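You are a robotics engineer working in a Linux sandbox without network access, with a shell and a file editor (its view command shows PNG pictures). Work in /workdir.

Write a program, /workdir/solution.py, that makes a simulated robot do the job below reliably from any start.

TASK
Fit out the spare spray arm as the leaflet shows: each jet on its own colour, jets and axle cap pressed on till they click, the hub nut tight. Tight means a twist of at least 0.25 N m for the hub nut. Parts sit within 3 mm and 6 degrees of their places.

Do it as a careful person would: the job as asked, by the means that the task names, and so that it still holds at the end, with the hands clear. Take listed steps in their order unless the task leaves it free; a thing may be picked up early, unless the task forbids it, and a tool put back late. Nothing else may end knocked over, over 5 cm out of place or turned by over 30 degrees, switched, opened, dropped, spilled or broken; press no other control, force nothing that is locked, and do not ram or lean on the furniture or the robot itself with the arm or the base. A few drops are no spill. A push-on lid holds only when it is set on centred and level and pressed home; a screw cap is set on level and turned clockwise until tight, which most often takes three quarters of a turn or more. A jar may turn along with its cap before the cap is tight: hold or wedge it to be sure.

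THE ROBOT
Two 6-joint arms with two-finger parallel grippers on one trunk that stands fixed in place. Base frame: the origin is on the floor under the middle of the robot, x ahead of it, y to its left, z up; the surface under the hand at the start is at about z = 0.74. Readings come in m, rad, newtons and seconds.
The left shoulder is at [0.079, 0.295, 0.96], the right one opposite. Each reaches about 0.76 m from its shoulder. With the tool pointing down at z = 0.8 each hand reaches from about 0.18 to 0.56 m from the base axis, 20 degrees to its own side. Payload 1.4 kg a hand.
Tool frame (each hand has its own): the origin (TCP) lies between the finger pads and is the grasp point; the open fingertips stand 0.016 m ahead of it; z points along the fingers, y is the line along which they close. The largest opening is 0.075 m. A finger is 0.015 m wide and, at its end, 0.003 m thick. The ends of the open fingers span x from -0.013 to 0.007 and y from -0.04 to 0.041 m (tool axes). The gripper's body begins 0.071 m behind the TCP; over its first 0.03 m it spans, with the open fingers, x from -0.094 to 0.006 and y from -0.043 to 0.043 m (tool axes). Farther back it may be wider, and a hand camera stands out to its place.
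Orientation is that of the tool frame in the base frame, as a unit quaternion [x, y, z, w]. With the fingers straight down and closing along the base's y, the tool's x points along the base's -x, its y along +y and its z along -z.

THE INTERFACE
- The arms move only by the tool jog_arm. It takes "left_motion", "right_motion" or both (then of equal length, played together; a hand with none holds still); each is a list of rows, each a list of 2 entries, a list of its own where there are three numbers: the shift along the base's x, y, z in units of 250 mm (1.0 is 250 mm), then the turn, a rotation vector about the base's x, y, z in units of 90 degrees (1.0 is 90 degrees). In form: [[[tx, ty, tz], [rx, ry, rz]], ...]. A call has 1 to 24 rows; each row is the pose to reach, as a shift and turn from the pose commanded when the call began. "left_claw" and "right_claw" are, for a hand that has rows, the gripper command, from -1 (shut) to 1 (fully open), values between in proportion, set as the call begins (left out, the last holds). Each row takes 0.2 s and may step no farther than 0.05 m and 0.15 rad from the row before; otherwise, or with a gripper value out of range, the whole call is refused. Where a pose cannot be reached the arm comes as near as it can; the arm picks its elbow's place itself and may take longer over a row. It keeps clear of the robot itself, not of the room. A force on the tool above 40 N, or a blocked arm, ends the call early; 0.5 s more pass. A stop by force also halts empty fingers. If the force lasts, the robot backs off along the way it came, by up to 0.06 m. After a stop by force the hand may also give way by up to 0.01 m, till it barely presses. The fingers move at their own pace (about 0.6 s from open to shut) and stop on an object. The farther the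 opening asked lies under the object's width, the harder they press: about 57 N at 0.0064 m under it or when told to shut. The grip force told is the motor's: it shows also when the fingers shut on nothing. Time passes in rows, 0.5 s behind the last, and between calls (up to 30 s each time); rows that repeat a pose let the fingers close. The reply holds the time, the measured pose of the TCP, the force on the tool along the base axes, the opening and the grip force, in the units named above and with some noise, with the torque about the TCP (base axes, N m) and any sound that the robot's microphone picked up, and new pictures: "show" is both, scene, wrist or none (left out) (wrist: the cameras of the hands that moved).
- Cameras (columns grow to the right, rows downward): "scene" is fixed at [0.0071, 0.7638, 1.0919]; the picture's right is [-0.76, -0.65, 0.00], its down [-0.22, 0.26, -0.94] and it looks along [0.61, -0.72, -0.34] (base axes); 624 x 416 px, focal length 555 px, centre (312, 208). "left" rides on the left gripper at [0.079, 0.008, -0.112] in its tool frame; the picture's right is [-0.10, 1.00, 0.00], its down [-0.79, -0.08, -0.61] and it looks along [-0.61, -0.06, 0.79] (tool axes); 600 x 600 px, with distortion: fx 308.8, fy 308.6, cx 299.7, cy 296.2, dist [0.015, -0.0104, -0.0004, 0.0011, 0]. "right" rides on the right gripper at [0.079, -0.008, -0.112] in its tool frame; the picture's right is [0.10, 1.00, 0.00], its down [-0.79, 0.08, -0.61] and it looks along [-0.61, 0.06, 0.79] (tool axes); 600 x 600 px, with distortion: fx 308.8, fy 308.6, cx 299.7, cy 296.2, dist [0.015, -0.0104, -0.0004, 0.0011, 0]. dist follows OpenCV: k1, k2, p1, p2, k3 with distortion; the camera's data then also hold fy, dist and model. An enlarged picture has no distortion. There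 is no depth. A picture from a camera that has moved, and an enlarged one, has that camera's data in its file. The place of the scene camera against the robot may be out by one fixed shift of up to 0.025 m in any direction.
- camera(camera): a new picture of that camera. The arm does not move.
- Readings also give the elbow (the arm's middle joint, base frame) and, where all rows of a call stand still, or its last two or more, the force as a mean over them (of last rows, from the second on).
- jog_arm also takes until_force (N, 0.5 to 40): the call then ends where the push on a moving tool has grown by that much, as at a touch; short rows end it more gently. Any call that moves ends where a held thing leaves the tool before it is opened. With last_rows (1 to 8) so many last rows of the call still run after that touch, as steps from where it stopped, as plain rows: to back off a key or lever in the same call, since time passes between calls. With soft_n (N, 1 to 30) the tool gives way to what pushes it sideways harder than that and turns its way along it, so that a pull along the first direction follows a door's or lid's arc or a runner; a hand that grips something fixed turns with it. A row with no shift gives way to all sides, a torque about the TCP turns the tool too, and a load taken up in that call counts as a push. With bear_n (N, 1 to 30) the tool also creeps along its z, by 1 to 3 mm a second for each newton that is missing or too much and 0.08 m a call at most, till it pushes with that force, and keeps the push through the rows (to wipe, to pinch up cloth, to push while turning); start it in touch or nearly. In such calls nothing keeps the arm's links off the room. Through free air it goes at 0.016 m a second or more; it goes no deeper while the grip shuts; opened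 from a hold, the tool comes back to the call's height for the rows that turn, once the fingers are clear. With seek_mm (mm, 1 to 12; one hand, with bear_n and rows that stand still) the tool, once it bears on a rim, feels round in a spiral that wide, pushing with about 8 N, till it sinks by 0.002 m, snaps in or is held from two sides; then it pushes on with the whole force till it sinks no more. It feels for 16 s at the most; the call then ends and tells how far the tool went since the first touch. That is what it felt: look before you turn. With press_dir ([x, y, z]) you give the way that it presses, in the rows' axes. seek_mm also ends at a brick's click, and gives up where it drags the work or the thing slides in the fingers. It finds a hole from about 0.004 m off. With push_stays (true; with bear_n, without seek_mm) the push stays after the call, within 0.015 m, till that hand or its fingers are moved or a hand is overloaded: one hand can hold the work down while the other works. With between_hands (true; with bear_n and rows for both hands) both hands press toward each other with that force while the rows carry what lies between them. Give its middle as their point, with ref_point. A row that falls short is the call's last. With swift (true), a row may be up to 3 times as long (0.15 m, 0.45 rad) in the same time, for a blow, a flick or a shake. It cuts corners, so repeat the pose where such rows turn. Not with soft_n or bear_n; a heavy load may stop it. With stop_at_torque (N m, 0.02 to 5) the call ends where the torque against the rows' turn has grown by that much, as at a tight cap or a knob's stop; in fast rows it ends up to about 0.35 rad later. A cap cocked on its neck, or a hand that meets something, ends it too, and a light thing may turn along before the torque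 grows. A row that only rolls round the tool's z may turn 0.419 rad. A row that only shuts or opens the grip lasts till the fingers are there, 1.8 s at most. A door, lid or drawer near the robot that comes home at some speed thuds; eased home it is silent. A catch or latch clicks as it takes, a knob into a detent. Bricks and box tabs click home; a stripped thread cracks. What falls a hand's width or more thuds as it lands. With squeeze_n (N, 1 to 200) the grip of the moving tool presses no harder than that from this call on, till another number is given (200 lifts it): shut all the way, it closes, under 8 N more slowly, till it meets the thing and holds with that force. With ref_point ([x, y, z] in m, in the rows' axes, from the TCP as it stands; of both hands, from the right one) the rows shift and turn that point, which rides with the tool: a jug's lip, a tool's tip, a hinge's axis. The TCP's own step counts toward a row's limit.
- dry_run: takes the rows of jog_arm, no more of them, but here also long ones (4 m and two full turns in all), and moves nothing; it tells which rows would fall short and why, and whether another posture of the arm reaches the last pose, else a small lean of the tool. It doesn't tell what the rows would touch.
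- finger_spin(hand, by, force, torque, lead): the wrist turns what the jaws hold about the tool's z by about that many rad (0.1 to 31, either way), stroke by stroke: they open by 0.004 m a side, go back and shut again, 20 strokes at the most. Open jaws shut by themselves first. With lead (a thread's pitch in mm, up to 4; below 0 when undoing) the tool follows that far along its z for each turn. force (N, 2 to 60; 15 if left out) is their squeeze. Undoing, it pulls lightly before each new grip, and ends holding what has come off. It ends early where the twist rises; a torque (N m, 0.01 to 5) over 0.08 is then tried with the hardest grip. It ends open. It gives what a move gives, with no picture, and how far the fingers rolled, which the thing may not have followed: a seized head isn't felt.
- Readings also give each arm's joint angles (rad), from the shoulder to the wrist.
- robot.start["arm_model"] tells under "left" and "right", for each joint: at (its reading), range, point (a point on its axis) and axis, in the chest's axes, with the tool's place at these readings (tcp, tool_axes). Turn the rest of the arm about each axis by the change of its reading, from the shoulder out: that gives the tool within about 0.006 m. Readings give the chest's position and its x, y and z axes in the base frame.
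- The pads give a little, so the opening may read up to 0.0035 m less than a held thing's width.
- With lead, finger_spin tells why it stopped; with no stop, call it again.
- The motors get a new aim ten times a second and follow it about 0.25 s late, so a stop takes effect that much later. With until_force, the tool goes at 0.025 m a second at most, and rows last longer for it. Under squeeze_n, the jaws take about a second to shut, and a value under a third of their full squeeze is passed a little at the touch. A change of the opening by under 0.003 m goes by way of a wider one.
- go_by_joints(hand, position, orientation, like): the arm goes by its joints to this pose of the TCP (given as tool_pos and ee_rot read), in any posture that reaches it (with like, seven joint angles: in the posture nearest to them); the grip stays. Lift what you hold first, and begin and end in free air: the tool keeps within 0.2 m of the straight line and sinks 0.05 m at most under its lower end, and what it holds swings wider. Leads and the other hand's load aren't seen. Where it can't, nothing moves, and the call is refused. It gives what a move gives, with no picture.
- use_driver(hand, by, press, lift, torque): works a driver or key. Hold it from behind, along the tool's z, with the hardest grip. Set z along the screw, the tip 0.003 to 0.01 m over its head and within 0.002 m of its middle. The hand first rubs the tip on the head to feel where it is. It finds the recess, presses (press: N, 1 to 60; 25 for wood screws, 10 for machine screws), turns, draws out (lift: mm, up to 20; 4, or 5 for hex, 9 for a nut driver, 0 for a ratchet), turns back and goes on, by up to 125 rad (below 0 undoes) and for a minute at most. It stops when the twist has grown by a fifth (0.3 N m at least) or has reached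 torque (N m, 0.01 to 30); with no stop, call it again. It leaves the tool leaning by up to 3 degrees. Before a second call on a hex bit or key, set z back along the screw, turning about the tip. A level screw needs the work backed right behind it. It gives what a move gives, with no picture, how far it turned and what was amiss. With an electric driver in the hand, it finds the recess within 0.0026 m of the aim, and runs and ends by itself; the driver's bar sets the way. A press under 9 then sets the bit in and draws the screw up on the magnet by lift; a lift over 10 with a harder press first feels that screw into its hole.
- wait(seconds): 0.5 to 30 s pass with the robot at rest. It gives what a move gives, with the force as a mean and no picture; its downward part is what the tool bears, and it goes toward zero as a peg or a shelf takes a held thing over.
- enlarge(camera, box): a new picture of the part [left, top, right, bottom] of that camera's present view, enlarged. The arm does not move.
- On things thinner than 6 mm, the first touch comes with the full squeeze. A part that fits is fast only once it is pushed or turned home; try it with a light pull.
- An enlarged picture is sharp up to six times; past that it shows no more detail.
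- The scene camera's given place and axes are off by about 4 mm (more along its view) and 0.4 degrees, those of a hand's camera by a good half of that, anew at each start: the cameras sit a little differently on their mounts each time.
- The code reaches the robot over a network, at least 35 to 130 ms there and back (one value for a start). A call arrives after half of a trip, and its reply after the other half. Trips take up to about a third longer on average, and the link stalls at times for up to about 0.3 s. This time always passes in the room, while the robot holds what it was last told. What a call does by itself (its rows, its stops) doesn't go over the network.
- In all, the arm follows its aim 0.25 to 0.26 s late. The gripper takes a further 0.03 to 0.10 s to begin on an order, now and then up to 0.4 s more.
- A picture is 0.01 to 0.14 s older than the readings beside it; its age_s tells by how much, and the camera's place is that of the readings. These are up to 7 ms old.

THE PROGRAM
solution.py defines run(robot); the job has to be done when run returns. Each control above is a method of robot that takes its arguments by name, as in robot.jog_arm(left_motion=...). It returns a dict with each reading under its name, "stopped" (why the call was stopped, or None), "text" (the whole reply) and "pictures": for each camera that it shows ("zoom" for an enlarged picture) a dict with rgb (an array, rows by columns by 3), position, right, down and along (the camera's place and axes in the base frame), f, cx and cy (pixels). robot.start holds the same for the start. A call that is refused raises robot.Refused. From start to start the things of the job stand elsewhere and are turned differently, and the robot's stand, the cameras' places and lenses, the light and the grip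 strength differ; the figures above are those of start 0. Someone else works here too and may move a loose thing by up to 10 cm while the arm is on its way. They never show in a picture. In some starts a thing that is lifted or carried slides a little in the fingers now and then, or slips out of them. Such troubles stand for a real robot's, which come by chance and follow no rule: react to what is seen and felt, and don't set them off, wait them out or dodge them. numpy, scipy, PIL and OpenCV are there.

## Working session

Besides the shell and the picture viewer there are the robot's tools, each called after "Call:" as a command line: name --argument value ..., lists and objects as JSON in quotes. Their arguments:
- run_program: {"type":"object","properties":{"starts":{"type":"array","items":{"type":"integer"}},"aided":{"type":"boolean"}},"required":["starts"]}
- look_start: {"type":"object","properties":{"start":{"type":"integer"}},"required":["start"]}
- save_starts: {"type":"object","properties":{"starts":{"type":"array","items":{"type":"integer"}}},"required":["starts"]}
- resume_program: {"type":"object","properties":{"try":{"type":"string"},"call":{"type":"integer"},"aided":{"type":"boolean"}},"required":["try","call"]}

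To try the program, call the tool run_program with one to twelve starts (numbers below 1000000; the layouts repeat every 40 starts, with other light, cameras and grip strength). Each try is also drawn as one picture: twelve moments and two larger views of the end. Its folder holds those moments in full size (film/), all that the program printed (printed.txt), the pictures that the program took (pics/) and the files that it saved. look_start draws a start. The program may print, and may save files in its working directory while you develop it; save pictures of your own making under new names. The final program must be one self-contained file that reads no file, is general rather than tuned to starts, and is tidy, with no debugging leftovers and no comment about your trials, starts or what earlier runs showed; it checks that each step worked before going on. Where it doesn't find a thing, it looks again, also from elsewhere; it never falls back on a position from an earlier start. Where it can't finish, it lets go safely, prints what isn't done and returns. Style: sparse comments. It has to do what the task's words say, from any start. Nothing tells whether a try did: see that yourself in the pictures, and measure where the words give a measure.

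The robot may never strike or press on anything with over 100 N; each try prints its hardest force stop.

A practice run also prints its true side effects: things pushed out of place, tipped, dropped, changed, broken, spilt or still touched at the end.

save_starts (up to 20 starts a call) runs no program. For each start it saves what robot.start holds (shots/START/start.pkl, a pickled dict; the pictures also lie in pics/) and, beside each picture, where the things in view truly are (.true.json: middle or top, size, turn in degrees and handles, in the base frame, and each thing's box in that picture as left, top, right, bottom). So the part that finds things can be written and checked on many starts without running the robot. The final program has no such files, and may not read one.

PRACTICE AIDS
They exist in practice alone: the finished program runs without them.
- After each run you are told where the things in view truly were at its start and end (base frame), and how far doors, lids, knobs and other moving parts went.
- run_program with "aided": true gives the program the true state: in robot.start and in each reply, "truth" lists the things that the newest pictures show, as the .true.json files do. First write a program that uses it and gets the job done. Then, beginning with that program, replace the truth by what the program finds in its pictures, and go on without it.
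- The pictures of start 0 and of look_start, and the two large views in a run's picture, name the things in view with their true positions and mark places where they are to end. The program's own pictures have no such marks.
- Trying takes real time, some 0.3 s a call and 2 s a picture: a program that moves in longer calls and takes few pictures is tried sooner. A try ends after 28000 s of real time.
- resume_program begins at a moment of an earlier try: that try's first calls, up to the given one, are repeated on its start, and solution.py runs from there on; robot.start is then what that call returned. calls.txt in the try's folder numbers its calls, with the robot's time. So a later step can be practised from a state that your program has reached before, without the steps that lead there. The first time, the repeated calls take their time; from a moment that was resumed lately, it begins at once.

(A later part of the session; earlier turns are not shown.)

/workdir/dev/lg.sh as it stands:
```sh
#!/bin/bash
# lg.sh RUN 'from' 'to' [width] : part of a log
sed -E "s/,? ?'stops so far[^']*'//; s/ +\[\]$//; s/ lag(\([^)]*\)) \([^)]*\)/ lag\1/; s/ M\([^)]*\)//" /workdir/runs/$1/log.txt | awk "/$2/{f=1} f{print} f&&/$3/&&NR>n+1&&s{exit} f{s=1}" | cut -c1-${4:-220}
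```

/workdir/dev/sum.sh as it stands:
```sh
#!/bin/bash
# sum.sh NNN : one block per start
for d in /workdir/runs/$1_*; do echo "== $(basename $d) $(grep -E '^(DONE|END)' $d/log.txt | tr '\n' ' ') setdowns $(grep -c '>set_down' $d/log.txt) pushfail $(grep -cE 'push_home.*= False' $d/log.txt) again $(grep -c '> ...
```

Call:
run_program --starts '[21,79,68,53,46,58,41,49,62,73,59,48]' --aided true

```text
start 21: the program ran to its end; ended at 797 s after 626 calls; force stops 0; side effects: none; picture: runs/026_start21/film.png
truly, at the start (base frame, m): spare spray arm middle [0.444, -0.092, 0.766], turned -90.0 degrees; hub seal middle [0.384, 0.207, 0.755], turned -90.0 degrees; bearing bush middle [0.524, 0.133, 0.746], turned -119.0 degrees; thrust washer middle [0.468, -0.43, 0.754], turned -88.0 degrees; spray disc middle [0.257, -0.233, 0.747], turned 78.0 degrees; red spray jet middle [0.244, 0.35, 0.748], turned -4.0 degrees; blue spray jet middle [0.29, 0.401, 0.748], turned -175.0 degrees; yellow spray jet middle [0.325, -0.298, 0.748], turned -91.0 degrees; blue spray jet middle [0.45, 0.269, 0.752], turned 33.0 degrees; yellow spray jet middle [0.518, 0.387, 0.748], turned 29.0 degrees; blue spray jet middle [0.582, -0.32, 0.748], turned -28.0 degrees; red spray jet middle [0.457, 0.374, 0.748], turned 84.0 degrees; hub nut middle [0.592, 0.309, 0.748], turned -10.0 degrees; axle cap middle [0.271, -0.336, 0.748], turned 152.0 degrees; beige narrow tray middle [0.429, -0.47, 0.747], turned -88.0 degrees; red tea towel middle [0.438, -0.619, 0.76], its own corners [[0.321, -0.624, 0.741], [0.413, -0.659, 0.741], [0.566, -0.568, 0.741], [0.474, -0.649, 0.774]], 17% lying open
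truly, at the end (base frame, m): spare spray arm middle [0.439, -0.093, 0.766], turned -93.0 degrees; hub seal middle [0.44, -0.093, 0.763], turned -118.0 degrees; bearing bush middle [0.439, -0.093, 0.772], turned -99.0 degrees; spray disc middle [0.433, -0.243, 0.77], turned -22.0 degrees; red spray jet middle [0.43, -0.29, 0.766], turned -84.0 degrees; blue spray jet middle [0.449, -0.021, 0.766], turned 100.0 degrees; yellow spray jet middle [0.43, -0.152, 0.766], turned -83.0 degrees; blue spray jet middle [0.45, 0.062, 0.766], turned 13.0 degrees; yellow spray jet middle [0.441, 0.023, 0.766], turned -1.0 degrees; blue spray jet middle [0.44, -0.19, 0.766], turned -21.0 degrees; red spray jet middle [0.448, 0.102, 0.766], turned 57.0 degrees; hub nut middle [0.439, -0.093, 0.786], turned -60.0 degrees; axle cap middle [0.432, -0.242, 0.786], turned -171.0 degrees; green glass cloth middle [0.405, 0.46, 0.764], its own corners [[0.45, 0.504, 0.743], [0.416, 0.399, 0.741], [0.462, 0.416, 0.773], [0.378, 0.571, 0.741]], 20% lying open; beige narrow tray middle [0.429, -0.47, 0.747], turned -88.0 degrees; red tea towel middle [0.438, -0.619, 0.76], its own corners [[0.321, -0.624, 0.741], [0.413, -0.659, 0.741], [0.566, -0.568, 0.741], [0.474, -0.649, 0.774]], 17% lying open
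done 13

start 79: the program ran to its end; ended at 1060 s after 740 calls; force stops 0; side effects: none; picture: runs/026_start79/film.png
truly, at the start (base frame, m): spare spray arm middle [0.55, -0.127, 0.766], turned -90.0 degrees; hub seal middle [0.501, 0.169, 0.755], turned -93.0 degrees; bearing bush middle [0.371, 0.371, 0.746], turned -20.0 degrees; thrust washer middle [0.556, -0.417, 0.754], turned -78.0 degrees; spray disc middle [0.511, -0.476, 0.751], turned 57.0 degrees; red spray jet middle [0.433, 0.325, 0.748], turned -172.0 degrees; blue spray jet middle [0.402, 0.272, 0.752], turned 114.0 degrees; yellow spray jet middle [0.694, -0.473, 0.748], turned -161.0 degrees; blue spray jet middle [0.655, 0.248, 0.752], turned -113.0 degrees; yellow spray jet middle [0.35, 0.25, 0.748], turned 33.0 degrees; blue spray jet middle [0.373, -0.375, 0.748], turned -3.0 degrees; red spray jet middle [0.738, 0.285, 0.748], turned -158.0 degrees; hub nut middle [0.397, 0.025, 0.748], turned 120.0 degrees; axle cap middle [0.373, -0.269, 0.748], turned -179.0 degrees; green glass cloth middle [0.511, 0.425, 0.764], its own corners [[0.556, 0.468, 0.743], [0.522, 0.364, 0.741], [0.569, 0.381, 0.773], [0.484, 0.536, 0.741]], 20% lying open; grey narrow tray middle [0.538, 0.204, 0.747], turned -93.0 degrees
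truly, at the end (base frame, m): spare spray arm middle [0.554, -0.127, 0.766], turned -92.0 degrees; hub seal middle [0.554, -0.127, 0.763], turned -83.0 degrees; bearing bush middle [0.554, -0.127, 0.772], turned -28.0 degrees; spray disc middle [0.549, -0.276, 0.77], turned 20.0 degrees; red spray jet middle [0.561, 0.068, 0.766], turned 178.0 degrees; blue spray jet middle [0.563, 0.028, 0.766], turned 135.0 degrees; yellow spray jet middle [0.546, -0.186, 0.766], turned -152.0 degrees; blue spray jet middle [0.555, -0.224, 0.766], turned -165.0 degrees; yellow spray jet middle [0.554, -0.012, 0.766], turned 18.0 degrees; blue spray jet middle [0.563, -0.055, 0.766], turned 38.0 degrees; red spray jet middle [0.546, -0.325, 0.766], turned 149.0 degrees; hub nut middle [0.554, -0.127, 0.786], turned 94.0 degrees; axle cap middle [0.548, -0.277, 0.786], turned 178.0 degrees; green glass cloth middle [0.511, 0.425, 0.764], its own corners [[0.556, 0.468, 0.743], [0.522, 0.364, 0.741], [0.569, 0.381, 0.773], [0.484, 0.536, 0.741]], 20% lying open; beige narrow tray middle [0.524, -0.462, 0.747], turned -78.0 degrees; red tea towel middle [0.544, -0.655, 0.76], its own corners [[0.427, -0.66, 0.741], [0.519, -0.694, 0.741], [0.672, -0.603, 0.741], [0.58, -0.685, 0.774]], 17% lying open
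done 13

start 68: the program ran to its end; ended at 922 s after 678 calls; force stops 0; side effects: none; picture: runs/026_start68/film.png
truly, at the start (base frame, m): spare spray arm middle [0.515, -0.163, 0.766], turned -90.0 degrees; hub seal middle [0.454, 0.137, 0.755], turned -90.0 degrees; bearing bush middle [0.542, 0.137, 0.75], turned 136.0 degrees; thrust washer middle [0.529, -0.46, 0.754], turned -90.0 degrees; spray disc middle [0.437, -0.451, 0.751], turned 155.0 degrees; red spray jet middle [0.652, 0.043, 0.748], turned 179.0 degrees; blue spray jet middle [0.649, 0.252, 0.748], turned -44.0 degrees; yellow spray jet middle [0.573, -0.393, 0.748], turned 89.0 degrees; blue spray jet middle [0.337, 0.029, 0.748], turned 118.0 degrees; yellow spray jet middle [0.501, 0.24, 0.752], turned 43.0 degrees; blue spray jet middle [0.623, -0.484, 0.752], turned 176.0 degrees; red spray jet middle [0.614, 0.208, 0.752], turned -22.0 degrees; hub nut middle [0.324, 0.274, 0.748], turned 36.0 degrees; axle cap middle [0.417, -0.375, 0.748], turned 32.0 degrees; green glass cloth middle [0.476, 0.39, 0.764], its own corners [[0.521, 0.433, 0.743], [0.487, 0.328, 0.741], [0.533, 0.345, 0.773], [0.449, 0.5, 0.741]], 20% lying open; grey narrow tray middle [0.489, 0.173, 0.747], turned -90.0 degrees
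truly, at the end (base frame, m): spare spray arm middle [0.487, -0.155, 0.766], turned -95.0 degrees; hub seal middle [0.487, -0.155, 0.763], turned -134.0 degrees; bearing bush middle [0.487, -0.155, 0.772], turned 95.0 degrees; spray disc middle [0.475, -0.305, 0.77], turned 164.0 degrees; red spray jet middle [0.471, -0.352, 0.766], turned 118.0 degrees; blue spray jet middle [0.499, -0.084, 0.766], turned -128.0 degrees; yellow spray jet middle [0.476, -0.214, 0.766], turned 98.0 degrees; blue spray jet middle [0.503, -0.001, 0.766], turned 125.0 degrees; yellow spray jet middle [0.493, -0.04, 0.766], turned 111.0 degrees; blue spray jet middle [0.484, -0.252, 0.766], turned 179.0 degrees; red spray jet middle [0.503, 0.039, 0.766], turned -33.0 degrees; hub nut middle [0.487, -0.155, 0.786], turned 15.0 degrees; axle cap middle [0.475, -0.305, 0.786], turned 41.0 degrees; green glass cloth middle [0.476, 0.39, 0.764], its own corners [[0.521, 0.433, 0.743], [0.487, 0.328, 0.741], [0.533, 0.345, 0.773], [0.449, 0.5, 0.741]], 20% lying open; beige narrow tray middle [0.489, -0.498, 0.747], turned -90.0 degrees; red tea towel middle [0.509, -0.69, 0.76], its own corners [[0.392, -0.695, 0.741], [0.483, -0.73, 0.741], [0.637, -0.639, 0.741], [0.544, -0.72, 0.774]], 17% lying open
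done 13

start 53: the program ran to its end; ended at 1477 s after 1401 calls; force stops 0; side effects: arm jet0 is still touched; picture: runs/026_start53/film.png
truly, at the start (base frame, m): spare spray arm middle [0.479, 0.014, 0.766], turned -90.0 degrees; hub seal middle [0.419, 0.313, 0.755], turned -90.0 degrees; bearing bush middle [0.418, 0.465, 0.746], turned -146.0 degrees; thrust washer middle [0.494, -0.283, 0.754], turned -90.0 degrees; spray disc middle [0.401, -0.211, 0.747], turned -43.0 degrees; red spray jet middle [0.58, 0.237, 0.748], turned 141.0 degrees; blue spray jet middle [0.626, 0.338, 0.748], turned -155.0 degrees; yellow spray jet middle [0.361, -0.172, 0.748], turned 9.0 degrees; blue spray jet middle [0.287, 0.495, 0.748], turned -68.0 degrees; yellow spray jet middle [0.639, 0.407, 0.748], turned -173.0 degrees; blue spray jet middle [0.655, -0.253, 0.748], turned 60.0 degrees; red spray jet middle [0.605, 0.17, 0.748], turned -80.0 degrees; hub nut middle [0.296, 0.151, 0.748], turned 158.0 degrees; axle cap middle [0.291, -0.214, 0.748], turned 69.0 degrees; grey narrow tray middle [0.454, 0.349, 0.747], turned -90.0 degrees; beige narrow tray middle [0.454, -0.321, 0.747], turned -90.0 degrees
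truly, at the end (base frame, m): spare spray arm middle [0.477, 0.011, 0.766], turned -98.0 degrees; hub seal middle [0.419, 0.313, 0.755], turned -90.0 degrees; bearing bush middle [0.418, 0.465, 0.746], turned -146.0 degrees; thrust washer middle [0.494, -0.283, 0.754], turned -90.0 degrees; spray disc middle [0.401, -0.211, 0.747], turned -43.0 degrees; red spray jet middle [0.449, -0.185, 0.776], turned 4.0 degrees; blue spray jet middle [0.502, 0.164, 0.766], turned -171.0 degrees; yellow spray jet middle [0.462, -0.048, 0.766], turned 49.0 degrees; blue spray jet middle [0.493, 0.081, 0.766], turned -145.0 degrees; yellow spray jet middle [0.489, 0.125, 0.766], turned 157.0 degrees; blue spray jet middle [0.468, -0.086, 0.766], turned 56.0 degrees; red spray jet middle [0.504, 0.204, 0.766], turned -67.0 degrees; hub nut middle [0.296, 0.151, 0.748], turned 158.0 degrees; axle cap middle [0.291, -0.214, 0.748], turned 69.0 degrees; beige narrow tray middle [0.454, -0.321, 0.747], turned -90.0 degrees; green glass cloth middle [0.441, 0.567, 0.764], its own corners [[0.485, 0.61, 0.743], [0.451, 0.505, 0.741], [0.498, 0.522, 0.773], [0.414, 0.677, 0.741]], 20% lying open
done 6

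start 46: the program ran to its end; ended at 916 s after 661 calls; force stops 0; side effects: none; picture: runs/026_start46/film.png
truly, at the start (base frame, m): spare spray arm middle [0.55, 0.014, 0.766], turned -90.0 degrees; hub seal middle [0.49, 0.313, 0.755], turned -90.0 degrees; bearing bush middle [0.433, 0.362, 0.75], turned -17.0 degrees; thrust washer middle [0.572, -0.304, 0.754], turned -88.0 degrees; spray disc middle [0.488, -0.341, 0.751], turned 151.0 degrees; red spray jet middle [0.631, 0.329, 0.752], turned -147.0 degrees; blue spray jet middle [0.391, 0.247, 0.748], turned -13.0 degrees; yellow spray jet middle [0.401, -0.189, 0.748], turned -54.0 degrees; blue spray jet middle [0.354, 0.279, 0.748], turned 160.0 degrees; yellow spray jet middle [0.736, 0.309, 0.748], turned 162.0 degrees; blue spray jet middle [0.43, -0.165, 0.748], turned 17.0 degrees; red spray jet middle [0.43, 0.185, 0.748], turned -130.0 degrees; hub nut middle [0.376, 0.16, 0.748], turned -123.0 degrees; axle cap middle [0.655, -0.303, 0.752], turned -51.0 degrees; green glass cloth middle [0.511, 0.567, 0.764], its own corners [[0.556, 0.61, 0.743], [0.522, 0.505, 0.741], [0.569, 0.522, 0.773], [0.484, 0.677, 0.741]], 20% lying open; beige narrow tray middle [0.533, -0.344, 0.747], turned -88.0 degrees
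truly, at the end (base frame, m): spare spray arm middle [0.57, 0.012, 0.766], turned -96.0 degrees; hub seal middle [0.57, 0.012, 0.763], turned -128.0 degrees; bearing bush middle [0.57, 0.012, 0.772], turned -65.0 degrees; spray disc middle [0.555, -0.136, 0.77], turned 175.0 degrees; blue spray jet middle [0.589, 0.166, 0.766], turned -35.0 degrees; yellow spray jet middle [0.558, -0.047, 0.766], turned -50.0 degrees; blue spray jet middle [0.584, 0.083, 0.766], turned 130.0 degrees; yellow spray jet middle [0.578, 0.127, 0.766], turned 146.0 degrees; blue spray jet middle [0.565, -0.085, 0.766], turned 15.0 degrees; red spray jet middle [0.591, 0.206, 0.766], turned -129.0 degrees; hub nut middle [0.57, 0.012, 0.786], turned -157.0 degrees; axle cap middle [0.554, -0.137, 0.786], turned -42.0 degrees; green glass cloth middle [0.511, 0.567, 0.764], its own corners [[0.556, 0.61, 0.743], [0.522, 0.505, 0.741], [0.569, 0.522, 0.773], [0.484, 0.677, 0.741]], 20% lying open; red tea towel middle [0.544, -0.513, 0.76], its own corners [[0.427, -0.518, 0.741], [0.519, -0.553, 0.741], [0.672, -0.462, 0.741], [0.58, -0.543, 0.774]], 17% lying open; grey narrow tray middle [0.525, 0.349, 0.747], turned -90.0 degrees; beige narrow tray middle [0.533, -0.344, 0.747], turned -88.0 degrees
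done 13

start 58: the program ran to its end; ended at 941 s after 690 calls; force stops 0; side effects: none; picture: runs/026_start58/film.png
truly, at the start (base frame, m): spare spray arm middle [0.515, -0.163, 0.766], turned -90.0 degrees; hub seal middle [0.454, 0.137, 0.755], turned -90.0 degrees; bearing bush middle [0.651, 0.066, 0.746], turned -65.0 degrees; thrust washer middle [0.53, -0.453, 0.754], turned -89.0 degrees; spray disc middle [0.386, -0.349, 0.747], turned -83.0 degrees; red spray jet middle [0.435, 0.043, 0.748], turned 120.0 degrees; blue spray jet middle [0.351, 0.198, 0.752], turned -60.0 degrees; yellow spray jet middle [0.454, -0.505, 0.752], turned -30.0 degrees; blue spray jet middle [0.324, 0.122, 0.748], turned -49.0 degrees; yellow spray jet middle [0.341, 0.277, 0.748], turned -59.0 degrees; blue spray jet middle [0.628, -0.466, 0.752], turned 53.0 degrees; red spray jet middle [0.528, 0.262, 0.748], turned 41.0 degrees; hub nut middle [0.348, 0.027, 0.748], turned -130.0 degrees; axle cap middle [0.301, -0.387, 0.748], turned 1.0 degrees; grey narrow tray middle [0.489, 0.173, 0.747], turned -90.0 degrees; green glass cloth middle [0.476, 0.39, 0.764], its own corners [[0.521, 0.433, 0.743], [0.487, 0.328, 0.741], [0.533, 0.345, 0.773], [0.449, 0.5, 0.741]], 20% lying open
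truly, at the end (base frame, m): spare spray arm middle [0.516, -0.162, 0.766], turned -93.0 degrees; hub seal middle [0.516, -0.162, 0.763], turned -127.0 degrees; bearing bush middle [0.516, -0.161, 0.772], turned -100.0 degrees; spray disc middle [0.507, -0.311, 0.77], turned -126.0 degrees; red spray jet middle [0.527, 0.033, 0.766], turned 135.0 degrees; blue spray jet middle [0.526, -0.09, 0.766], turned -102.0 degrees; yellow spray jet middle [0.506, -0.221, 0.766], turned -6.0 degrees; blue spray jet middle [0.528, -0.007, 0.766], turned -76.0 degrees; yellow spray jet middle [0.518, -0.046, 0.766], turned -79.0 degrees; blue spray jet middle [0.515, -0.259, 0.766], turned 55.0 degrees; red spray jet middle [0.505, -0.359, 0.766], turned -98.0 degrees; hub nut middle [0.516, -0.162, 0.786], turned -166.0 degrees; axle cap middle [0.507, -0.311, 0.786], turned 20.0 degrees; green glass cloth middle [0.476, 0.39, 0.764], its own corners [[0.521, 0.433, 0.743], [0.487, 0.328, 0.741], [0.533, 0.345, 0.773], [0.449, 0.5, 0.741]], 20% lying open; beige narrow tray middle [0.491, -0.492, 0.747], turned -89.0 degrees; red tea towel middle [0.509, -0.69, 0.76], its own corners [[0.392, -0.695, 0.741], [0.483, -0.73, 0.741], [0.637, -0.639, 0.741], [0.544, -0.72, 0.774]], 17% lying open
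done 13

start 41: the program ran to its end; ended at 860 s after 628 calls; force stops 0; side effects: none; picture: runs/026_start41/film.png
truly, at the start (base frame, m): spare spray arm middle [0.515, -0.092, 0.766], turned -90.0 degrees; hub seal middle [0.454, 0.207, 0.755], turned -90.0 degrees; bearing bush middle [0.608, 0.223, 0.75], turned 49.0 degrees; thrust washer middle [0.529, -0.389, 0.754], turned -90.0 degrees; spray disc middle [0.351, -0.296, 0.747], turned -130.0 degrees; red spray jet middle [0.353, 0.116, 0.748], turned -152.0 degrees; yellow spray jet middle [0.432, -0.325, 0.748], turned -22.0 degrees; blue spray jet middle [0.438, 0.145, 0.748], turned 52.0 degrees; yellow spray jet middle [0.541, 0.244, 0.752], turned 41.0 degrees; blue spray jet middle [0.709, -0.523, 0.748], turned -175.0 degrees; red spray jet middle [0.333, 0.068, 0.748], turned -53.0 degrees; hub nut middle [0.383, 0.28, 0.752], turned 8.0 degrees; axle cap middle [0.325, -0.423, 0.748], turned -6.0 degrees; green glass cloth middle [0.476, 0.46, 0.764], its own corners [[0.521, 0.504, 0.743], [0.487, 0.399, 0.741], [0.533, 0.416, 0.773], [0.449, 0.571, 0.741]], 20% lying open; grey narrow tray middle [0.489, 0.243, 0.747], turned -90.0 degrees; beige narrow tray middle [0.489, -0.427, 0.747], turned -90.0 degrees
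truly, at the end (base frame, m): spare spray arm middle [0.523, -0.098, 0.766], turned -94.0 degrees; hub seal middle [0.523, -0.099, 0.763], turned -113.0 degrees; bearing bush middle [0.523, -0.098, 0.772], turned 14.0 degrees; spray disc middle [0.514, -0.247, 0.77], turned 176.0 degrees; red spray jet middle [0.535, 0.097, 0.766], turned -141.0 degrees; blue spray jet middle [0.534, -0.027, 0.766], turned -50.0 degrees; blue spray jet middle [0.536, 0.056, 0.766], turned 102.0 degrees; yellow spray jet middle [0.526, 0.017, 0.766], turned 23.0 degrees; red spray jet middle [0.511, -0.296, 0.766], turned -88.0 degrees; hub nut middle [0.523, -0.098, 0.786], turned -47.0 degrees; axle cap middle [0.514, -0.248, 0.786], turned 0.0 degrees; green glass cloth middle [0.476, 0.46, 0.764], its own corners [[0.521, 0.504, 0.743], [0.487, 0.399, 0.741], [0.533, 0.416, 0.773], [0.449, 0.571, 0.741]], 20% lying open; beige narrow tray middle [0.489, -0.427, 0.747], turned -90.0 degrees; red tea towel middle [0.509, -0.619, 0.76], its own corners [[0.392, -0.624, 0.741], [0.483, -0.659, 0.741], [0.637, -0.568, 0.741], [0.544, -0.649, 0.774]], 17% lying open; grey narrow tray middle [0.489, 0.243, 0.747], turned -90.0 degrees
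done 13

start 49: the program ran to its end; ended at 839 s after 650 calls; force stops 0; side effects: none; picture: runs/026_start49/film.png
truly, at the start (base frame, m): spare spray arm middle [0.515, -0.161, 0.766], turned -88.0 degrees; hub seal middle [0.454, 0.137, 0.755], turned -90.0 degrees; bearing bush middle [0.307, -0.039, 0.746], turned 59.0 degrees; thrust washer middle [0.529, -0.46, 0.754], turned -90.0 degrees; spray disc middle [0.377, -0.497, 0.751], turned -124.0 degrees; red spray jet middle [0.672, -0.007, 0.748], turned -54.0 degrees; blue spray jet middle [0.512, 0.222, 0.752], turned 50.0 degrees; yellow spray jet middle [0.319, -0.404, 0.748], turned 82.0 degrees; blue spray jet middle [0.553, 0.241, 0.752], turned 27.0 degrees; yellow spray jet middle [0.339, 0.066, 0.748], turned 119.0 degrees; blue spray jet middle [0.717, -0.548, 0.748], turned 70.0 degrees; red spray jet middle [0.33, 0.17, 0.748], turned -60.0 degrees; hub nut middle [0.376, 0.011, 0.748], turned -139.0 degrees; axle cap middle [0.493, -0.436, 0.752], turned -129.0 degrees; green glass cloth middle [0.476, 0.39, 0.764], its own corners [[0.521, 0.433, 0.743], [0.487, 0.328, 0.741], [0.533, 0.345, 0.773], [0.449, 0.5, 0.741]], 20% lying open; grey narrow tray middle [0.489, 0.173, 0.747], turned -90.0 degrees
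truly, at the end (base frame, m): spare spray arm middle [0.509, -0.16, 0.766], turned -93.0 degrees; hub seal middle [0.509, -0.161, 0.763], turned -128.0 degrees; bearing bush middle [0.509, -0.16, 0.772], turned 33.0 degrees; spray disc middle [0.502, -0.31, 0.77], turned -174.0 degrees; red spray jet middle [0.499, -0.358, 0.766], turned -102.0 degrees; blue spray jet middle [0.52, -0.005, 0.766], turned 21.0 degrees; blue spray jet middle [0.519, -0.088, 0.766], turned 73.0 degrees; yellow spray jet middle [0.511, -0.045, 0.766], turned 94.0 degrees; red spray jet middle [0.519, 0.035, 0.766], turned -61.0 degrees; hub nut middle [0.509, -0.16, 0.786], turned -174.0 degrees; axle cap middle [0.502, -0.31, 0.786], turned -40.0 degrees; beige narrow tray middle [0.489, -0.498, 0.747], turned -90.0 degrees; green glass cloth middle [0.476, 0.39, 0.764], its own corners [[0.521, 0.433, 0.743], [0.487, 0.328, 0.741], [0.533, 0.345, 0.773], [0.449, 0.5, 0.741]], 20% lying open; red tea towel middle [0.509, -0.69, 0.76], its own corners [[0.392, -0.695, 0.741], [0.483, -0.73, 0.741], [0.637, -0.639, 0.741], [0.544, -0.72, 0.774]], 17% lying open
done 13

start 62: the program ran to its end; ended at 953 s after 681 calls; force stops 0; side effects: none; picture: runs/026_start62/film.png
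truly, at the start (base frame, m): spare spray arm middle [0.515, -0.163, 0.766], turned -90.0 degrees; hub seal middle [0.495, 0.178, 0.755], turned -104.0 degrees; bearing bush middle [0.358, 0.056, 0.746], turned -171.0 degrees; thrust washer middle [0.532, -0.46, 0.754], turned -86.0 degrees; spray disc middle [0.477, -0.509, 0.751], turned -178.0 degrees; red spray jet middle [0.592, 0.069, 0.748], turned -165.0 degrees; blue spray jet middle [0.451, 0.247, 0.752], turned -25.0 degrees; yellow spray jet middle [0.716, -0.548, 0.748], turned 100.0 degrees; blue spray jet middle [0.305, 0.163, 0.748], turned 20.0 degrees; yellow spray jet middle [0.337, 0.272, 0.748], turned 4.0 degrees; blue spray jet middle [0.611, -0.473, 0.752], turned -33.0 degrees; red spray jet middle [0.636, 0.136, 0.752], turned -17.0 degrees; hub nut middle [0.335, -0.037, 0.748], turned -106.0 degrees; axle cap middle [0.655, -0.625, 0.748], turned -120.0 degrees; green glass cloth middle [0.476, 0.39, 0.764], its own corners [[0.521, 0.433, 0.743], [0.487, 0.328, 0.741], [0.533, 0.345, 0.773], [0.449, 0.5, 0.741]], 20% lying open; beige narrow tray middle [0.495, -0.5, 0.747], turned -86.0 degrees
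truly, at the end (base frame, m): spare spray arm middle [0.52, -0.164, 0.766], turned -92.0 degrees; hub seal middle [0.52, -0.164, 0.763], turned -155.0 degrees; bearing bush middle [0.52, -0.164, 0.772], turned 162.0 degrees; spray disc middle [0.514, -0.314, 0.77], turned -123.0 degrees; red spray jet middle [0.527, 0.031, 0.766], turned -161.0 degrees; blue spray jet middle [0.529, -0.092, 0.766], turned -60.0 degrees; yellow spray jet middle [0.511, -0.224, 0.766], turned 139.0 degrees; blue spray jet middle [0.529, -0.009, 0.766], turned -12.0 degrees; yellow spray jet middle [0.52, -0.049, 0.766], turned 0.0 degrees; blue spray jet middle [0.521, -0.261, 0.766], turned -22.0 degrees; red spray jet middle [0.512, -0.362, 0.766], turned -74.0 degrees; hub nut middle [0.52, -0.164, 0.786], turned -148.0 degrees; axle cap middle [0.514, -0.314, 0.786], turned -81.0 degrees; green glass cloth middle [0.476, 0.39, 0.764], its own corners [[0.521, 0.433, 0.743], [0.487, 0.328, 0.741], [0.533, 0.345, 0.773], [0.449, 0.5, 0.741]], 20% lying open; beige narrow tray middle [0.495, -0.501, 0.747], turned -86.0 degrees; red tea towel middle [0.51, -0.689, 0.759], its own corners [[0.391, -0.695, 0.741], [0.483, -0.73, 0.741], [0.648, -0.641, 0.741], [0.549, -0.718, 0.771]], 18% lying open
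done 13

start 73: the program ran to its end; ended at 812 s after 611 calls; force stops 0; side effects: none; picture: runs/026_start73/film.png
truly, at the start (base frame, m): spare spray arm middle [0.373, -0.092, 0.766], turned -90.0 degrees; hub seal middle [0.313, 0.207, 0.755], turned -90.0 degrees; bearing bush middle [0.497, 0.121, 0.746], turned 18.0 degrees; thrust washer middle [0.388, -0.389, 0.754], turned -90.0 degrees; spray disc middle [0.531, -0.37, 0.747], turned -151.0 degrees; red spray jet middle [0.232, 0.046, 0.748], turned 112.0 degrees; blue spray jet middle [0.437, 0.332, 0.748], turned -4.0 degrees; yellow spray jet middle [0.209, -0.477, 0.752], turned -159.0 degrees; blue spray jet middle [0.193, 0.358, 0.748], turned 142.0 degrees; yellow spray jet middle [0.272, 0.257, 0.752], turned -125.0 degrees; blue spray jet middle [0.541, -0.461, 0.748], turned -111.0 degrees; red spray jet middle [0.562, 0.184, 0.748], turned 115.0 degrees; hub nut middle [0.264, 0.11, 0.748], turned -132.0 degrees; axle cap middle [0.474, -0.322, 0.748], turned -8.0 degrees; beige narrow tray middle [0.348, -0.427, 0.747], turned -90.0 degrees; grey narrow tray middle [0.348, 0.243, 0.747], turned -90.0 degrees
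truly, at the end (base frame, m): spare spray arm middle [0.371, -0.091, 0.766], turned -92.0 degrees; hub seal middle [0.371, -0.092, 0.763], turned -104.0 degrees; bearing bush middle [0.372, -0.092, 0.772], turned 4.0 degrees; spray disc middle [0.367, -0.241, 0.77], turned 170.0 degrees; red spray jet middle [0.377, 0.104, 0.766], turned 137.0 degrees; blue spray jet middle [0.379, 0.063, 0.766], turned -123.0 degrees; yellow spray jet middle [0.364, -0.151, 0.766], turned -144.0 degrees; blue spray jet middle [0.379, -0.02, 0.766], turned 154.0 degrees; yellow spray jet middle [0.371, 0.024, 0.766], turned -108.0 degrees; blue spray jet middle [0.374, -0.188, 0.766], turned -94.0 degrees; red spray jet middle [0.366, -0.289, 0.766], turned 30.0 degrees; hub nut middle [0.371, -0.091, 0.786], turned -114.0 degrees; axle cap middle [0.367, -0.241, 0.786], turned 3.0 degrees; green glass cloth middle [0.334, 0.46, 0.764], its own corners [[0.379, 0.504, 0.743], [0.345, 0.399, 0.741], [0.392, 0.416, 0.773], [0.308, 0.571, 0.741]], 20% lying open; red tea towel middle [0.367, -0.619, 0.76], its own corners [[0.25, -0.624, 0.741], [0.342, -0.659, 0.741], [0.496, -0.568, 0.741], [0.403, -0.649, 0.774]], 17% lying open; beige narrow tray middle [0.348, -0.427, 0.747], turned -90.0 degrees
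done 13

start 59: the program ran to its end; ended at 835 s after 626 calls; force stops 0; side effects: none; picture: runs/026_start59/film.png
truly, at the start (base frame, m): spare spray arm middle [0.409, -0.057, 0.766], turned -90.0 degrees; hub seal middle [0.348, 0.243, 0.755], turned -90.0 degrees; bearing bush middle [0.252, 0.102, 0.746], turned -18.0 degrees; thrust washer middle [0.437, -0.332, 0.754], turned -84.0 degrees; spray disc middle [0.595, -0.34, 0.747], turned 179.0 degrees; red spray jet middle [0.216, 0.055, 0.748], turned 125.0 degrees; blue spray jet middle [0.604, 0.326, 0.748], turned 179.0 degrees; yellow spray jet middle [0.615, -0.418, 0.748], turned -36.0 degrees; blue spray jet middle [0.208, 0.272, 0.748], turned -153.0 degrees; yellow spray jet middle [0.56, 0.17, 0.748], turned 97.0 degrees; blue spray jet middle [0.215, -0.303, 0.748], turned 25.0 degrees; red spray jet middle [0.557, 0.374, 0.748], turned 113.0 degrees; hub nut middle [0.516, 0.42, 0.748], turned 141.0 degrees; axle cap middle [0.236, -0.189, 0.748], turned -78.0 degrees; grey narrow tray middle [0.383, 0.279, 0.747], turned -90.0 degrees; green glass cloth middle [0.37, 0.496, 0.764], its own corners [[0.415, 0.539, 0.743], [0.381, 0.435, 0.741], [0.427, 0.451, 0.773], [0.343, 0.606, 0.741]], 20% lying open
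truly, at the end (base frame, m): spare spray arm middle [0.406, -0.058, 0.766], turned -92.0 degrees; hub seal middle [0.406, -0.058, 0.763], turned -107.0 degrees; bearing bush middle [0.406, -0.058, 0.772], turned -49.0 degrees; spray disc middle [0.401, -0.208, 0.77], turned 137.0 degrees; red spray jet middle [0.413, 0.137, 0.766], turned 165.0 degrees; blue spray jet middle [0.414, 0.097, 0.766], turned 154.0 degrees; yellow spray jet middle [0.398, -0.117, 0.766], turned -9.0 degrees; blue spray jet middle [0.414, 0.014, 0.766], turned -123.0 degrees; yellow spray jet middle [0.406, 0.057, 0.766], turned 85.0 degrees; blue spray jet middle [0.407, -0.155, 0.766], turned -2.0 degrees; red spray jet middle [0.399, -0.256, 0.766], turned 32.0 degrees; hub nut middle [0.406, -0.058, 0.786], turned 78.0 degrees; axle cap middle [0.401, -0.208, 0.786], turned -113.0 degrees; green glass cloth middle [0.37, 0.496, 0.764], its own corners [[0.415, 0.539, 0.743], [0.381, 0.435, 0.741], [0.427, 0.451, 0.773], [0.343, 0.606, 0.741]], 20% lying open; red tea towel middle [0.402, -0.584, 0.76], its own corners [[0.285, -0.589, 0.741], [0.377, -0.624, 0.741], [0.531, -0.533, 0.741], [0.438, -0.614, 0.774]], 17% lying open; beige narrow tray middle [0.402, -0.374, 0.747], turned -84.0 degrees
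done 13

start 48: the program ran to its end; ended at 776 s after 588 calls; force stops 0; side effects: none; picture: runs/026_start48/film.png
truly, at the start (base frame, m): spare spray arm middle [0.373, -0.021, 0.766], turned -90.0 degrees; hub seal middle [0.315, 0.283, 0.755], turned -93.0 degrees; bearing bush middle [0.388, 0.332, 0.75], turned -47.0 degrees; thrust washer middle [0.396, -0.343, 0.754], turned -86.0 degrees; spray disc middle [0.575, -0.364, 0.747], turned -55.0 degrees; red spray jet middle [0.224, 0.169, 0.748], turned 31.0 degrees; blue spray jet middle [0.188, 0.102, 0.748], turned -153.0 degrees; yellow spray jet middle [0.506, -0.246, 0.748], turned 47.0 degrees; blue spray jet middle [0.195, 0.206, 0.748], turned 139.0 degrees; yellow spray jet middle [0.484, 0.192, 0.748], turned -78.0 degrees; blue spray jet middle [0.228, -0.29, 0.748], turned -148.0 degrees; red spray jet middle [0.309, 0.441, 0.748], turned 178.0 degrees; hub nut middle [0.46, 0.293, 0.752], turned -36.0 degrees; axle cap middle [0.475, -0.397, 0.752], turned -64.0 degrees; grey narrow tray middle [0.352, 0.317, 0.747], turned -93.0 degrees; beige narrow tray middle [0.359, -0.384, 0.747], turned -86.0 degrees
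truly, at the end (base frame, m): spare spray arm middle [0.371, -0.021, 0.766], turned -92.0 degrees; hub seal middle [0.371, -0.021, 0.763], turned -108.0 degrees; bearing bush middle [0.371, -0.021, 0.772], turned -91.0 degrees; spray disc middle [0.366, -0.171, 0.77], turned -94.0 degrees; blue spray jet middle [0.379, 0.134, 0.766], turned -164.0 degrees; yellow spray jet middle [0.363, -0.081, 0.766], turned 34.0 degrees; blue spray jet middle [0.379, 0.051, 0.766], turned 115.0 degrees; yellow spray jet middle [0.371, 0.094, 0.766], turned -91.0 degrees; blue spray jet middle [0.373, -0.118, 0.766], turned -174.0 degrees; red spray jet middle [0.377, 0.174, 0.766], turned 105.0 degrees; hub nut middle [0.371, -0.021, 0.786], turned -83.0 degrees; axle cap middle [0.366, -0.171, 0.786], turned -43.0 degrees; green glass cloth middle [0.334, 0.531, 0.764], its own corners [[0.379, 0.575, 0.742], [0.345, 0.47, 0.741], [0.387, 0.484, 0.768], [0.308, 0.642, 0.741]], 20% lying open; red tea towel middle [0.367, -0.549, 0.76], its own corners [[0.25, -0.554, 0.741], [0.342, -0.588, 0.741], [0.496, -0.497, 0.741], [0.403, -0.579, 0.774]], 17% lying open; beige narrow tray middle [0.359, -0.383, 0.747], turned -86.0 degrees; grey narrow tray middle [0.352, 0.317, 0.747], turned -93.0 degrees
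done 13
```

```bash
cd /workdir; dev/sum.sh 026 6 140; grep -h arm_still runs/026_*/log.txt | sort | uniq -c
```

```text
== 026_start21 DONE 13 END cpu 67 clock 797  setdowns 1 pushfail 1 again 0 noarm 1
== 026_start41 DONE 13 END cpu 87 clock 860  setdowns 1 pushfail 0 again 0 noarm 1
== 026_start46 DONE 13 END cpu 69 clock 916  setdowns 2 pushfail 0 again 0 noarm 1
== 026_start48 DONE 13 END cpu 99 clock 776  setdowns 0 pushfail 0 again 0 noarm 4
pick R yellow jet w1.00 (y-13 l5 s0.0 r0) : the fingers came down on something beside the yellow jet t246
== 026_start49 DONE 13 END cpu 75 clock 839  setdowns 2 pushfail 0 again 0 noarm 2
== 026_start53 DONE 6 END cpu 233 clock 1476  setdowns 12 pushfail 66 again 0 noarm 14
CRASH Traceback (most recent call last):
RuntimeError: too long
== 026_start58 DONE 13 END cpu 85 clock 941  setdowns 2 pushfail 2 again 0 noarm 3
== 026_start59 DONE 13 END cpu 87 clock 834  setdowns 1 pushfail 0 again 0 noarm 3
== 026_start62 DONE 13 END cpu 75 clock 953  setdowns 3 pushfail 0 again 0 noarm 2
== 026_start68 DONE 13 END cpu 83 clock 922  setdowns 1 pushfail 1 again 0 noarm 7
== 026_start73 DONE 13 END cpu 85 clock 812  setdowns 1 pushfail 0 again 0 noarm 1
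== 026_start79 DONE 13 END cpu 114 clock 1060  setdowns 5 pushfail 0 again 0 noarm 1
pick L blue jet w1.00 (y-3 l25 s2.5 r0) : the fingers came down on something beside the blue jet t147
pick L blue jet w1.00 (y-53 l-20 s5.0 r0) : the fingers came down on something beside the blue jet t172
      1   arm_still_as_in v206 = True 
      1  arm_still_as_in v19 = True 
      1  arm_still_as_in v2 = False 
     11  arm_still_as_in v2 = True 
```

```bash
cd /workdir; dev/lg.sh 026_start53 '>fill seat.red jet -197' 'SETBACK' 190 | head -75
```

```text
>fill seat[red jet -197] t317 c229
 plan_pick red jet(575.4,229.9,740.0) w0.68 seat[red jet -197] = [L (y-10 l15 s0.0 r0) 0.262] 
	 r 324.5 n23 (280.0,-519.7,957.3) (-45.2,0.1) lag(0.8,-0.5,-2.7) F(-2.6,2.1,-2.6) gap(24.9)   
	 l 331.0 n26 (573.7,230.8,821.6) (-10.2,15.1) lag(0.6,0.5,1.6) F(0.4,1.1,0.5) gap(48.6)   
 resting_part v61 red jet (573.9,232.0,740.0) [0.740] = fit(576.6,237.3,753.3)(-0.49,-0.73,-0.48) s0.82 n124 q0.79 
	 l 334.1 n8 (568.4,232.5,792.9) (-10.0,14.7) lag(-2.0,0.6,-0.1) F(-3.7,0.7,-0.5) gap(22.6)   
 resting_part v62 red jet (572.6,231.4,748.0) [0.740] = fit(578.0,238.4,752.5)(-0.48,-0.72,-0.51) s0.97 n146 q0.90 
 plan_pick red jet(578.0,238.4,752.5)(-0.48,-0.72,-0.51) w1.00 seat[red jet -197] [L (y-10 l15 s0.0 r0)] = [L (y56 l35 s0.0 r0) -1.012] 
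	 l 340.5 n17 (572.6,228.0,793.6) (55.9,35.0) lag(1.2,-0.6,0.9) F(-6.6,3.4,0.6) gap(28.7)   
 resting_part v63 red jet (574.1,232.7,748.5) [0.740] = fit(577.8,238.2,752.5)(-0.48,-0.71,-0.51) s1.00 n127 q0.92 
 plan_pick red jet(577.8,238.2,752.5)(-0.48,-0.71,-0.51) w1.00 seat[red jet -197] [L (y56 l35 s0.0 r0)] = [L (y56 l35 s0.0 r0) -1.012] 
 >pick L red jet(577.8,238.2,752.5)(-0.48,-0.71,-0.51) w1.00 (y56 l35 s0.0 r0) t340 c237
	 l 344.6 n5 (571.5,228.7,766.1) (56.1,34.9) lag(0.2,0.3,2.0) F(1.3,0.2,2.3) gap(28.7)   
	 l 345.4 n1 (571.3,228.6,763.3) (56.0,34.9) lag(0.2,0.3,2.2) F(1.5,-1.2,1.7) gap(28.7)   
	 l 346.2 n1 (571.0,228.3,759.7) (55.8,34.9) lag(-0.1,0.1,1.6) F(-0.6,0.3,2.0) gap(28.7)   
	 l 347.2 n1 (572.2,228.6,759.0) (56.2,34.9) lag(1.0,0.4,0.9) F(-5.8,1.9,1.0) gap(14.6)   
	 l 348.4 n3 (572.2,228.8,776.9) (56.3,34.8) lag(1.1,0.7,-1.1) F(-1.1,0.6,-2.3) gap(14.6)   
 >set_down L L -1.012 t348 c242
	 l 357.6 n39 (355.3,63.4,799.5) (-126.8,-57.6) lag(-0.9,1.5,-0.4) F(-1.7,4.9,2.7) gap(14.6)   
	 l 358.4 n1 (355.0,63.0,796.5) (-126.9,-57.7) lag(-1.8,1.8,-0.4) F(-1.4,5.1,2.7) gap(14.6)   
	 l 359.2 n1 (356.5,61.5,794.9) (-126.9,-57.8) lag(-1.1,0.9,1.0) F(-1.8,5.8,3.5) gap(14.6)   
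	 l 360.0 n1 (357.3,61.9,794.8) (-127.1,-58.0) lag(-0.2,1.0,3.9) F(-3.2,5.6,8.6) gap(14.6)   
	 l 360.8 n1 (357.9,62.7,795.8) (-127.1,-58.2) lag(0.6,0.8,1.7) F(0.5,-6.3,-0.4) gap(14.6)   
	 l 362.2 n1 (357.6,62.7,796.0) (-127.1,-58.1) lag(0.3,0.8,1.9) F(0.3,-0.6,-0.2) gap(24.5)   
	 l 363.6 n4 (357.8,62.6,822.1) (-127.1,-57.9) lag(0.8,0.9,-1.9) F(1.4,-4.4,-3.1) gap(24.5)   
 plan_pick red jet(362.6,69.0,740.0) w1.00 seat[red jet -197] = [R (y31 l5 s0.0 r0) None] 
	 l 371.7 n31 (278.7,520.1,960.6) (44.5,-0.2) lag(-0.5,0.9,0.7) F(2.9,3.1,1.4) gap(24.5)   
	 r 380.7 n38 (362.8,68.9,821.3) (30.8,4.9) lag(1.1,0.4,1.9) F(5.1,6.4,0.1) gap(48.8)   
	 r 383.3 n7 (362.1,67.6,793.7) (30.8,5.1) lag(0.4,-0.9,1.4) F(-0.6,-0.3,2.2) gap(28.9)   
 resting_part v65 red jet (362.6,69.0,748.0) [0.740] = None 
 >free_hands  t383 c257
	 r 394.2 n39 (278.6,-519.7,961.2) (-45.3,-0.3) lag(-0.6,-0.5,1.1) F(2.6,-2.3,1.0) gap(28.9)   
	 l 399.1 n21 (353.9,69.7,899.3) (-37.5,5.7) lag(-0.2,2.0,2.1) F(-4.6,4.0,-1.9) gap(75.0)   
 sight_arm v66 = [(474.5,11.7,740.3) R(0.0,-0.1,-0.5)] 
 plan_pick red jet(354.7,16.5,742.8) w0.54 seat[red jet -197] = [R (y37 l5 s0.0 r0) None] 
	 l 405.0 n21 (280.5,519.5,960.8) (45.1,0.1) lag(1.3,0.3,0.8) F(3.3,2.2,0.1) gap(75.0)   
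	 r 412.5 n31 (355.3,16.4,822.5) (37.2,4.9) lag(1.4,0.6,0.3) F(-3.9,-4.1,1.2) gap(48.8)   
	 r 414.5 n4 (353.2,18.7,796.4) (37.4,4.9) lag(0.2,-0.3,4.0) F(0.8,-0.2,2.3) gap(28.9)   
 resting_part v68 red jet (353.9,19.6,750.8) [0.740] = fit(351.5,19.1,745.1)(0.00,0.00,1.00) s0.78 n112 q0.84 
 resting_part v68 blue jet (351.5,19.1,753.1) [0.740] = None 
 resting_part v68 yellow jet (351.5,19.1,753.1) [0.740] = None 
 plan_pick red jet(351.5,19.1,745.1) w1.00 seat[red jet -197] [R (y37 l5 s0.0 r0)] = [R (y38 l5 s0.0 r0) None] 
 >pick R red jet(351.5,19.1,745.1) w1.00 (y38 l5 s0.0 r0) t414 c267
	 r 421.5 n5 (351.7,17.8,772.1) (37.4,4.9) lag(1.1,-0.7,2.7) F(-1.2,-1.6,2.2) gap(28.9)   
	 r 422.3 n1 (350.9,19.0,768.3) (37.6,4.9) lag(0.9,0.2,1.9) F(0.4,-0.2,1.5) gap(28.9)   
	 r 423.1 n1 (351.0,18.4,765.6) (37.6,4.8) lag(1.1,-0.1,2.1) F(-0.6,-1.2,2.5) gap(28.9)   
	 r 423.9 n1 (350.2,18.5,765.0) (37.6,4.8) lag(0.5,0.0,2.6) F(1.6,0.1,1.1) gap(28.9)   
	 r 424.9 n1 (350.4,18.3,764.9) (37.6,4.8) lag(0.7,-0.2,2.5) F(-0.6,-0.8,1.6) gap(14.6)   
	 r 426.1 n3 (349.5,17.4,779.7) (37.6,4.8) lag(-0.1,-1.2,-2.6) F(0.2,0.0,-1.5) gap(14.6)   
	 r 429.5 n13 (469.1,-186.6,798.8) (15.3,4.8) lag(-0.9,-0.1,0.6) F(-0.9,0.2,2.8) gap(14.6)   
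  held_part v69 red jet (470.4,-186.3,778.8) (0.6,3.0,1000.0) = fit(469.5,-186.5,782.2)(-0.23,-0.07,0.97) s0.72 n63 q0.71 
 measure_load R = None red jet(1.0,-0.0,16.5)(0.15,-0.01,-0.99) w1.00
 sight_arm v70 = [(473.9,11.3,740.2) R(0.0,-0.1,-0.5)] 
	 r 433.7 n13 (476.3,-186.2,795.7) (-4.2,-8.5) lag(1.3,0.3,1.4) F(-4.8,0.1,0.7) gap(14.6)   
  held_part v71 red jet (472.9,-186.0,779.5) (-5.7,2.7,1000.0) = fit(472.7,-186.0,780.0)(-0.01,-0.01,1.00) s0.72 n63 q0.72 
 measure_load R = None red jet(1.2,-0.1,16.1)(0.16,-0.01,-0.99) w1.00
 sight_arm v72 = [(474.5,10.6,740.6) R(0.0,-0.1,-0.7)] 
	 r 435.5 n1 (475.0,-187.2,792.5) (-4.2,-8.9) lag(0.5,-0.3,0.5) F(-10.6,-1.4,0.6) gap(14.6)   
	 r 436.3 n1 (474.9,-186.9,792.1) (-4.2,-8.8) lag(-0.0,-0.0,2.2) F(-4.4,0.0,0.5) gap(14.6)   
	 r 437.1 n1 (475.3,-186.8,790.6) (-4.2,-8.8) lag(-0.1,0.2,2.7) F(-8.0,-1.1,3.1) gap(14.6)   
	 r 437.9 n1 (475.7,-187.3,790.1) (-4.3,-8.9) lag(0.0,-0.2,4.1) F(-8.7,-1.7,5.0) gap(14.6)   
	 r 438.7 n1 (475.8,-186.6,789.2) (-4.2,-8.9) lag(0.1,0.5,5.2) F(6.4,1.5,9.3) gap(14.6)   
 sight_arm v73 = [(474.2,10.9,739.6) R(-0.0,-0.1,-0.6)] 
  foot_height R (471.9,-186.6,739.6) = 0.036 (0.0,0.3,33.9)
  foot_height R (471.9,-186.6,739.6) = 0.036 (0.0,0.3,33.9)
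	 r 439.6 n1 (476.1,-186.0,790.7) (-4.2,-9.1) lag(0.4,0.5,2.0) F(-11.1,-2.6,2.2) gap(14.6)   
  foot_height R (471.9,-186.6,739.6) = 0.036 (0.4,0.8,35.4)
	 r 440.4 n1 (476.5,-185.9,790.4) (-4.2,-9.1) lag(0.8,0.6,3.4) F(-8.9,-1.7,2.7) gap(14.6)   
 push_home R seat[red jet -197] (471.9,-186.6,739.6) = False TRUE(1.0,0.5,26.0) tilt166 yaw-43 arm(481.0,14.0)0
	 r 441.3 n1 (476.2,-186.4,792.4) (-4.2,-9.1) lag(1.0,0.2,-1.5) F(2.3,0.6,-2.9) gap(14.6)   
  held_part v74 red jet (472.5,-186.2,776.7) (0.9,-0.1,1000.0) = fit(472.5,-186.2,776.8)(0.00,-0.01,1.00) s0.76 n65 q0.75 
 measure_load R = None red jet(1.2,-0.1,16.1)(0.15,-0.01,-0.99) w1.00
 sight_arm v75 = [(474.5,11.2,741.0) R(0.1,-0.1,-0.6)] 
	 r 443.0 n1 (476.0,-186.3,792.3) (-4.2,-9.0) lag(1.0,0.4,0.6) F(-2.4,-0.4,-0.5) gap(14.6)   
	 r 443.8 n1 (475.5,-186.7,790.9) (-4.2,-9.0) lag(0.6,0.1,1.2) F(11.3,1.7,1.9) gap(14.6)   
```

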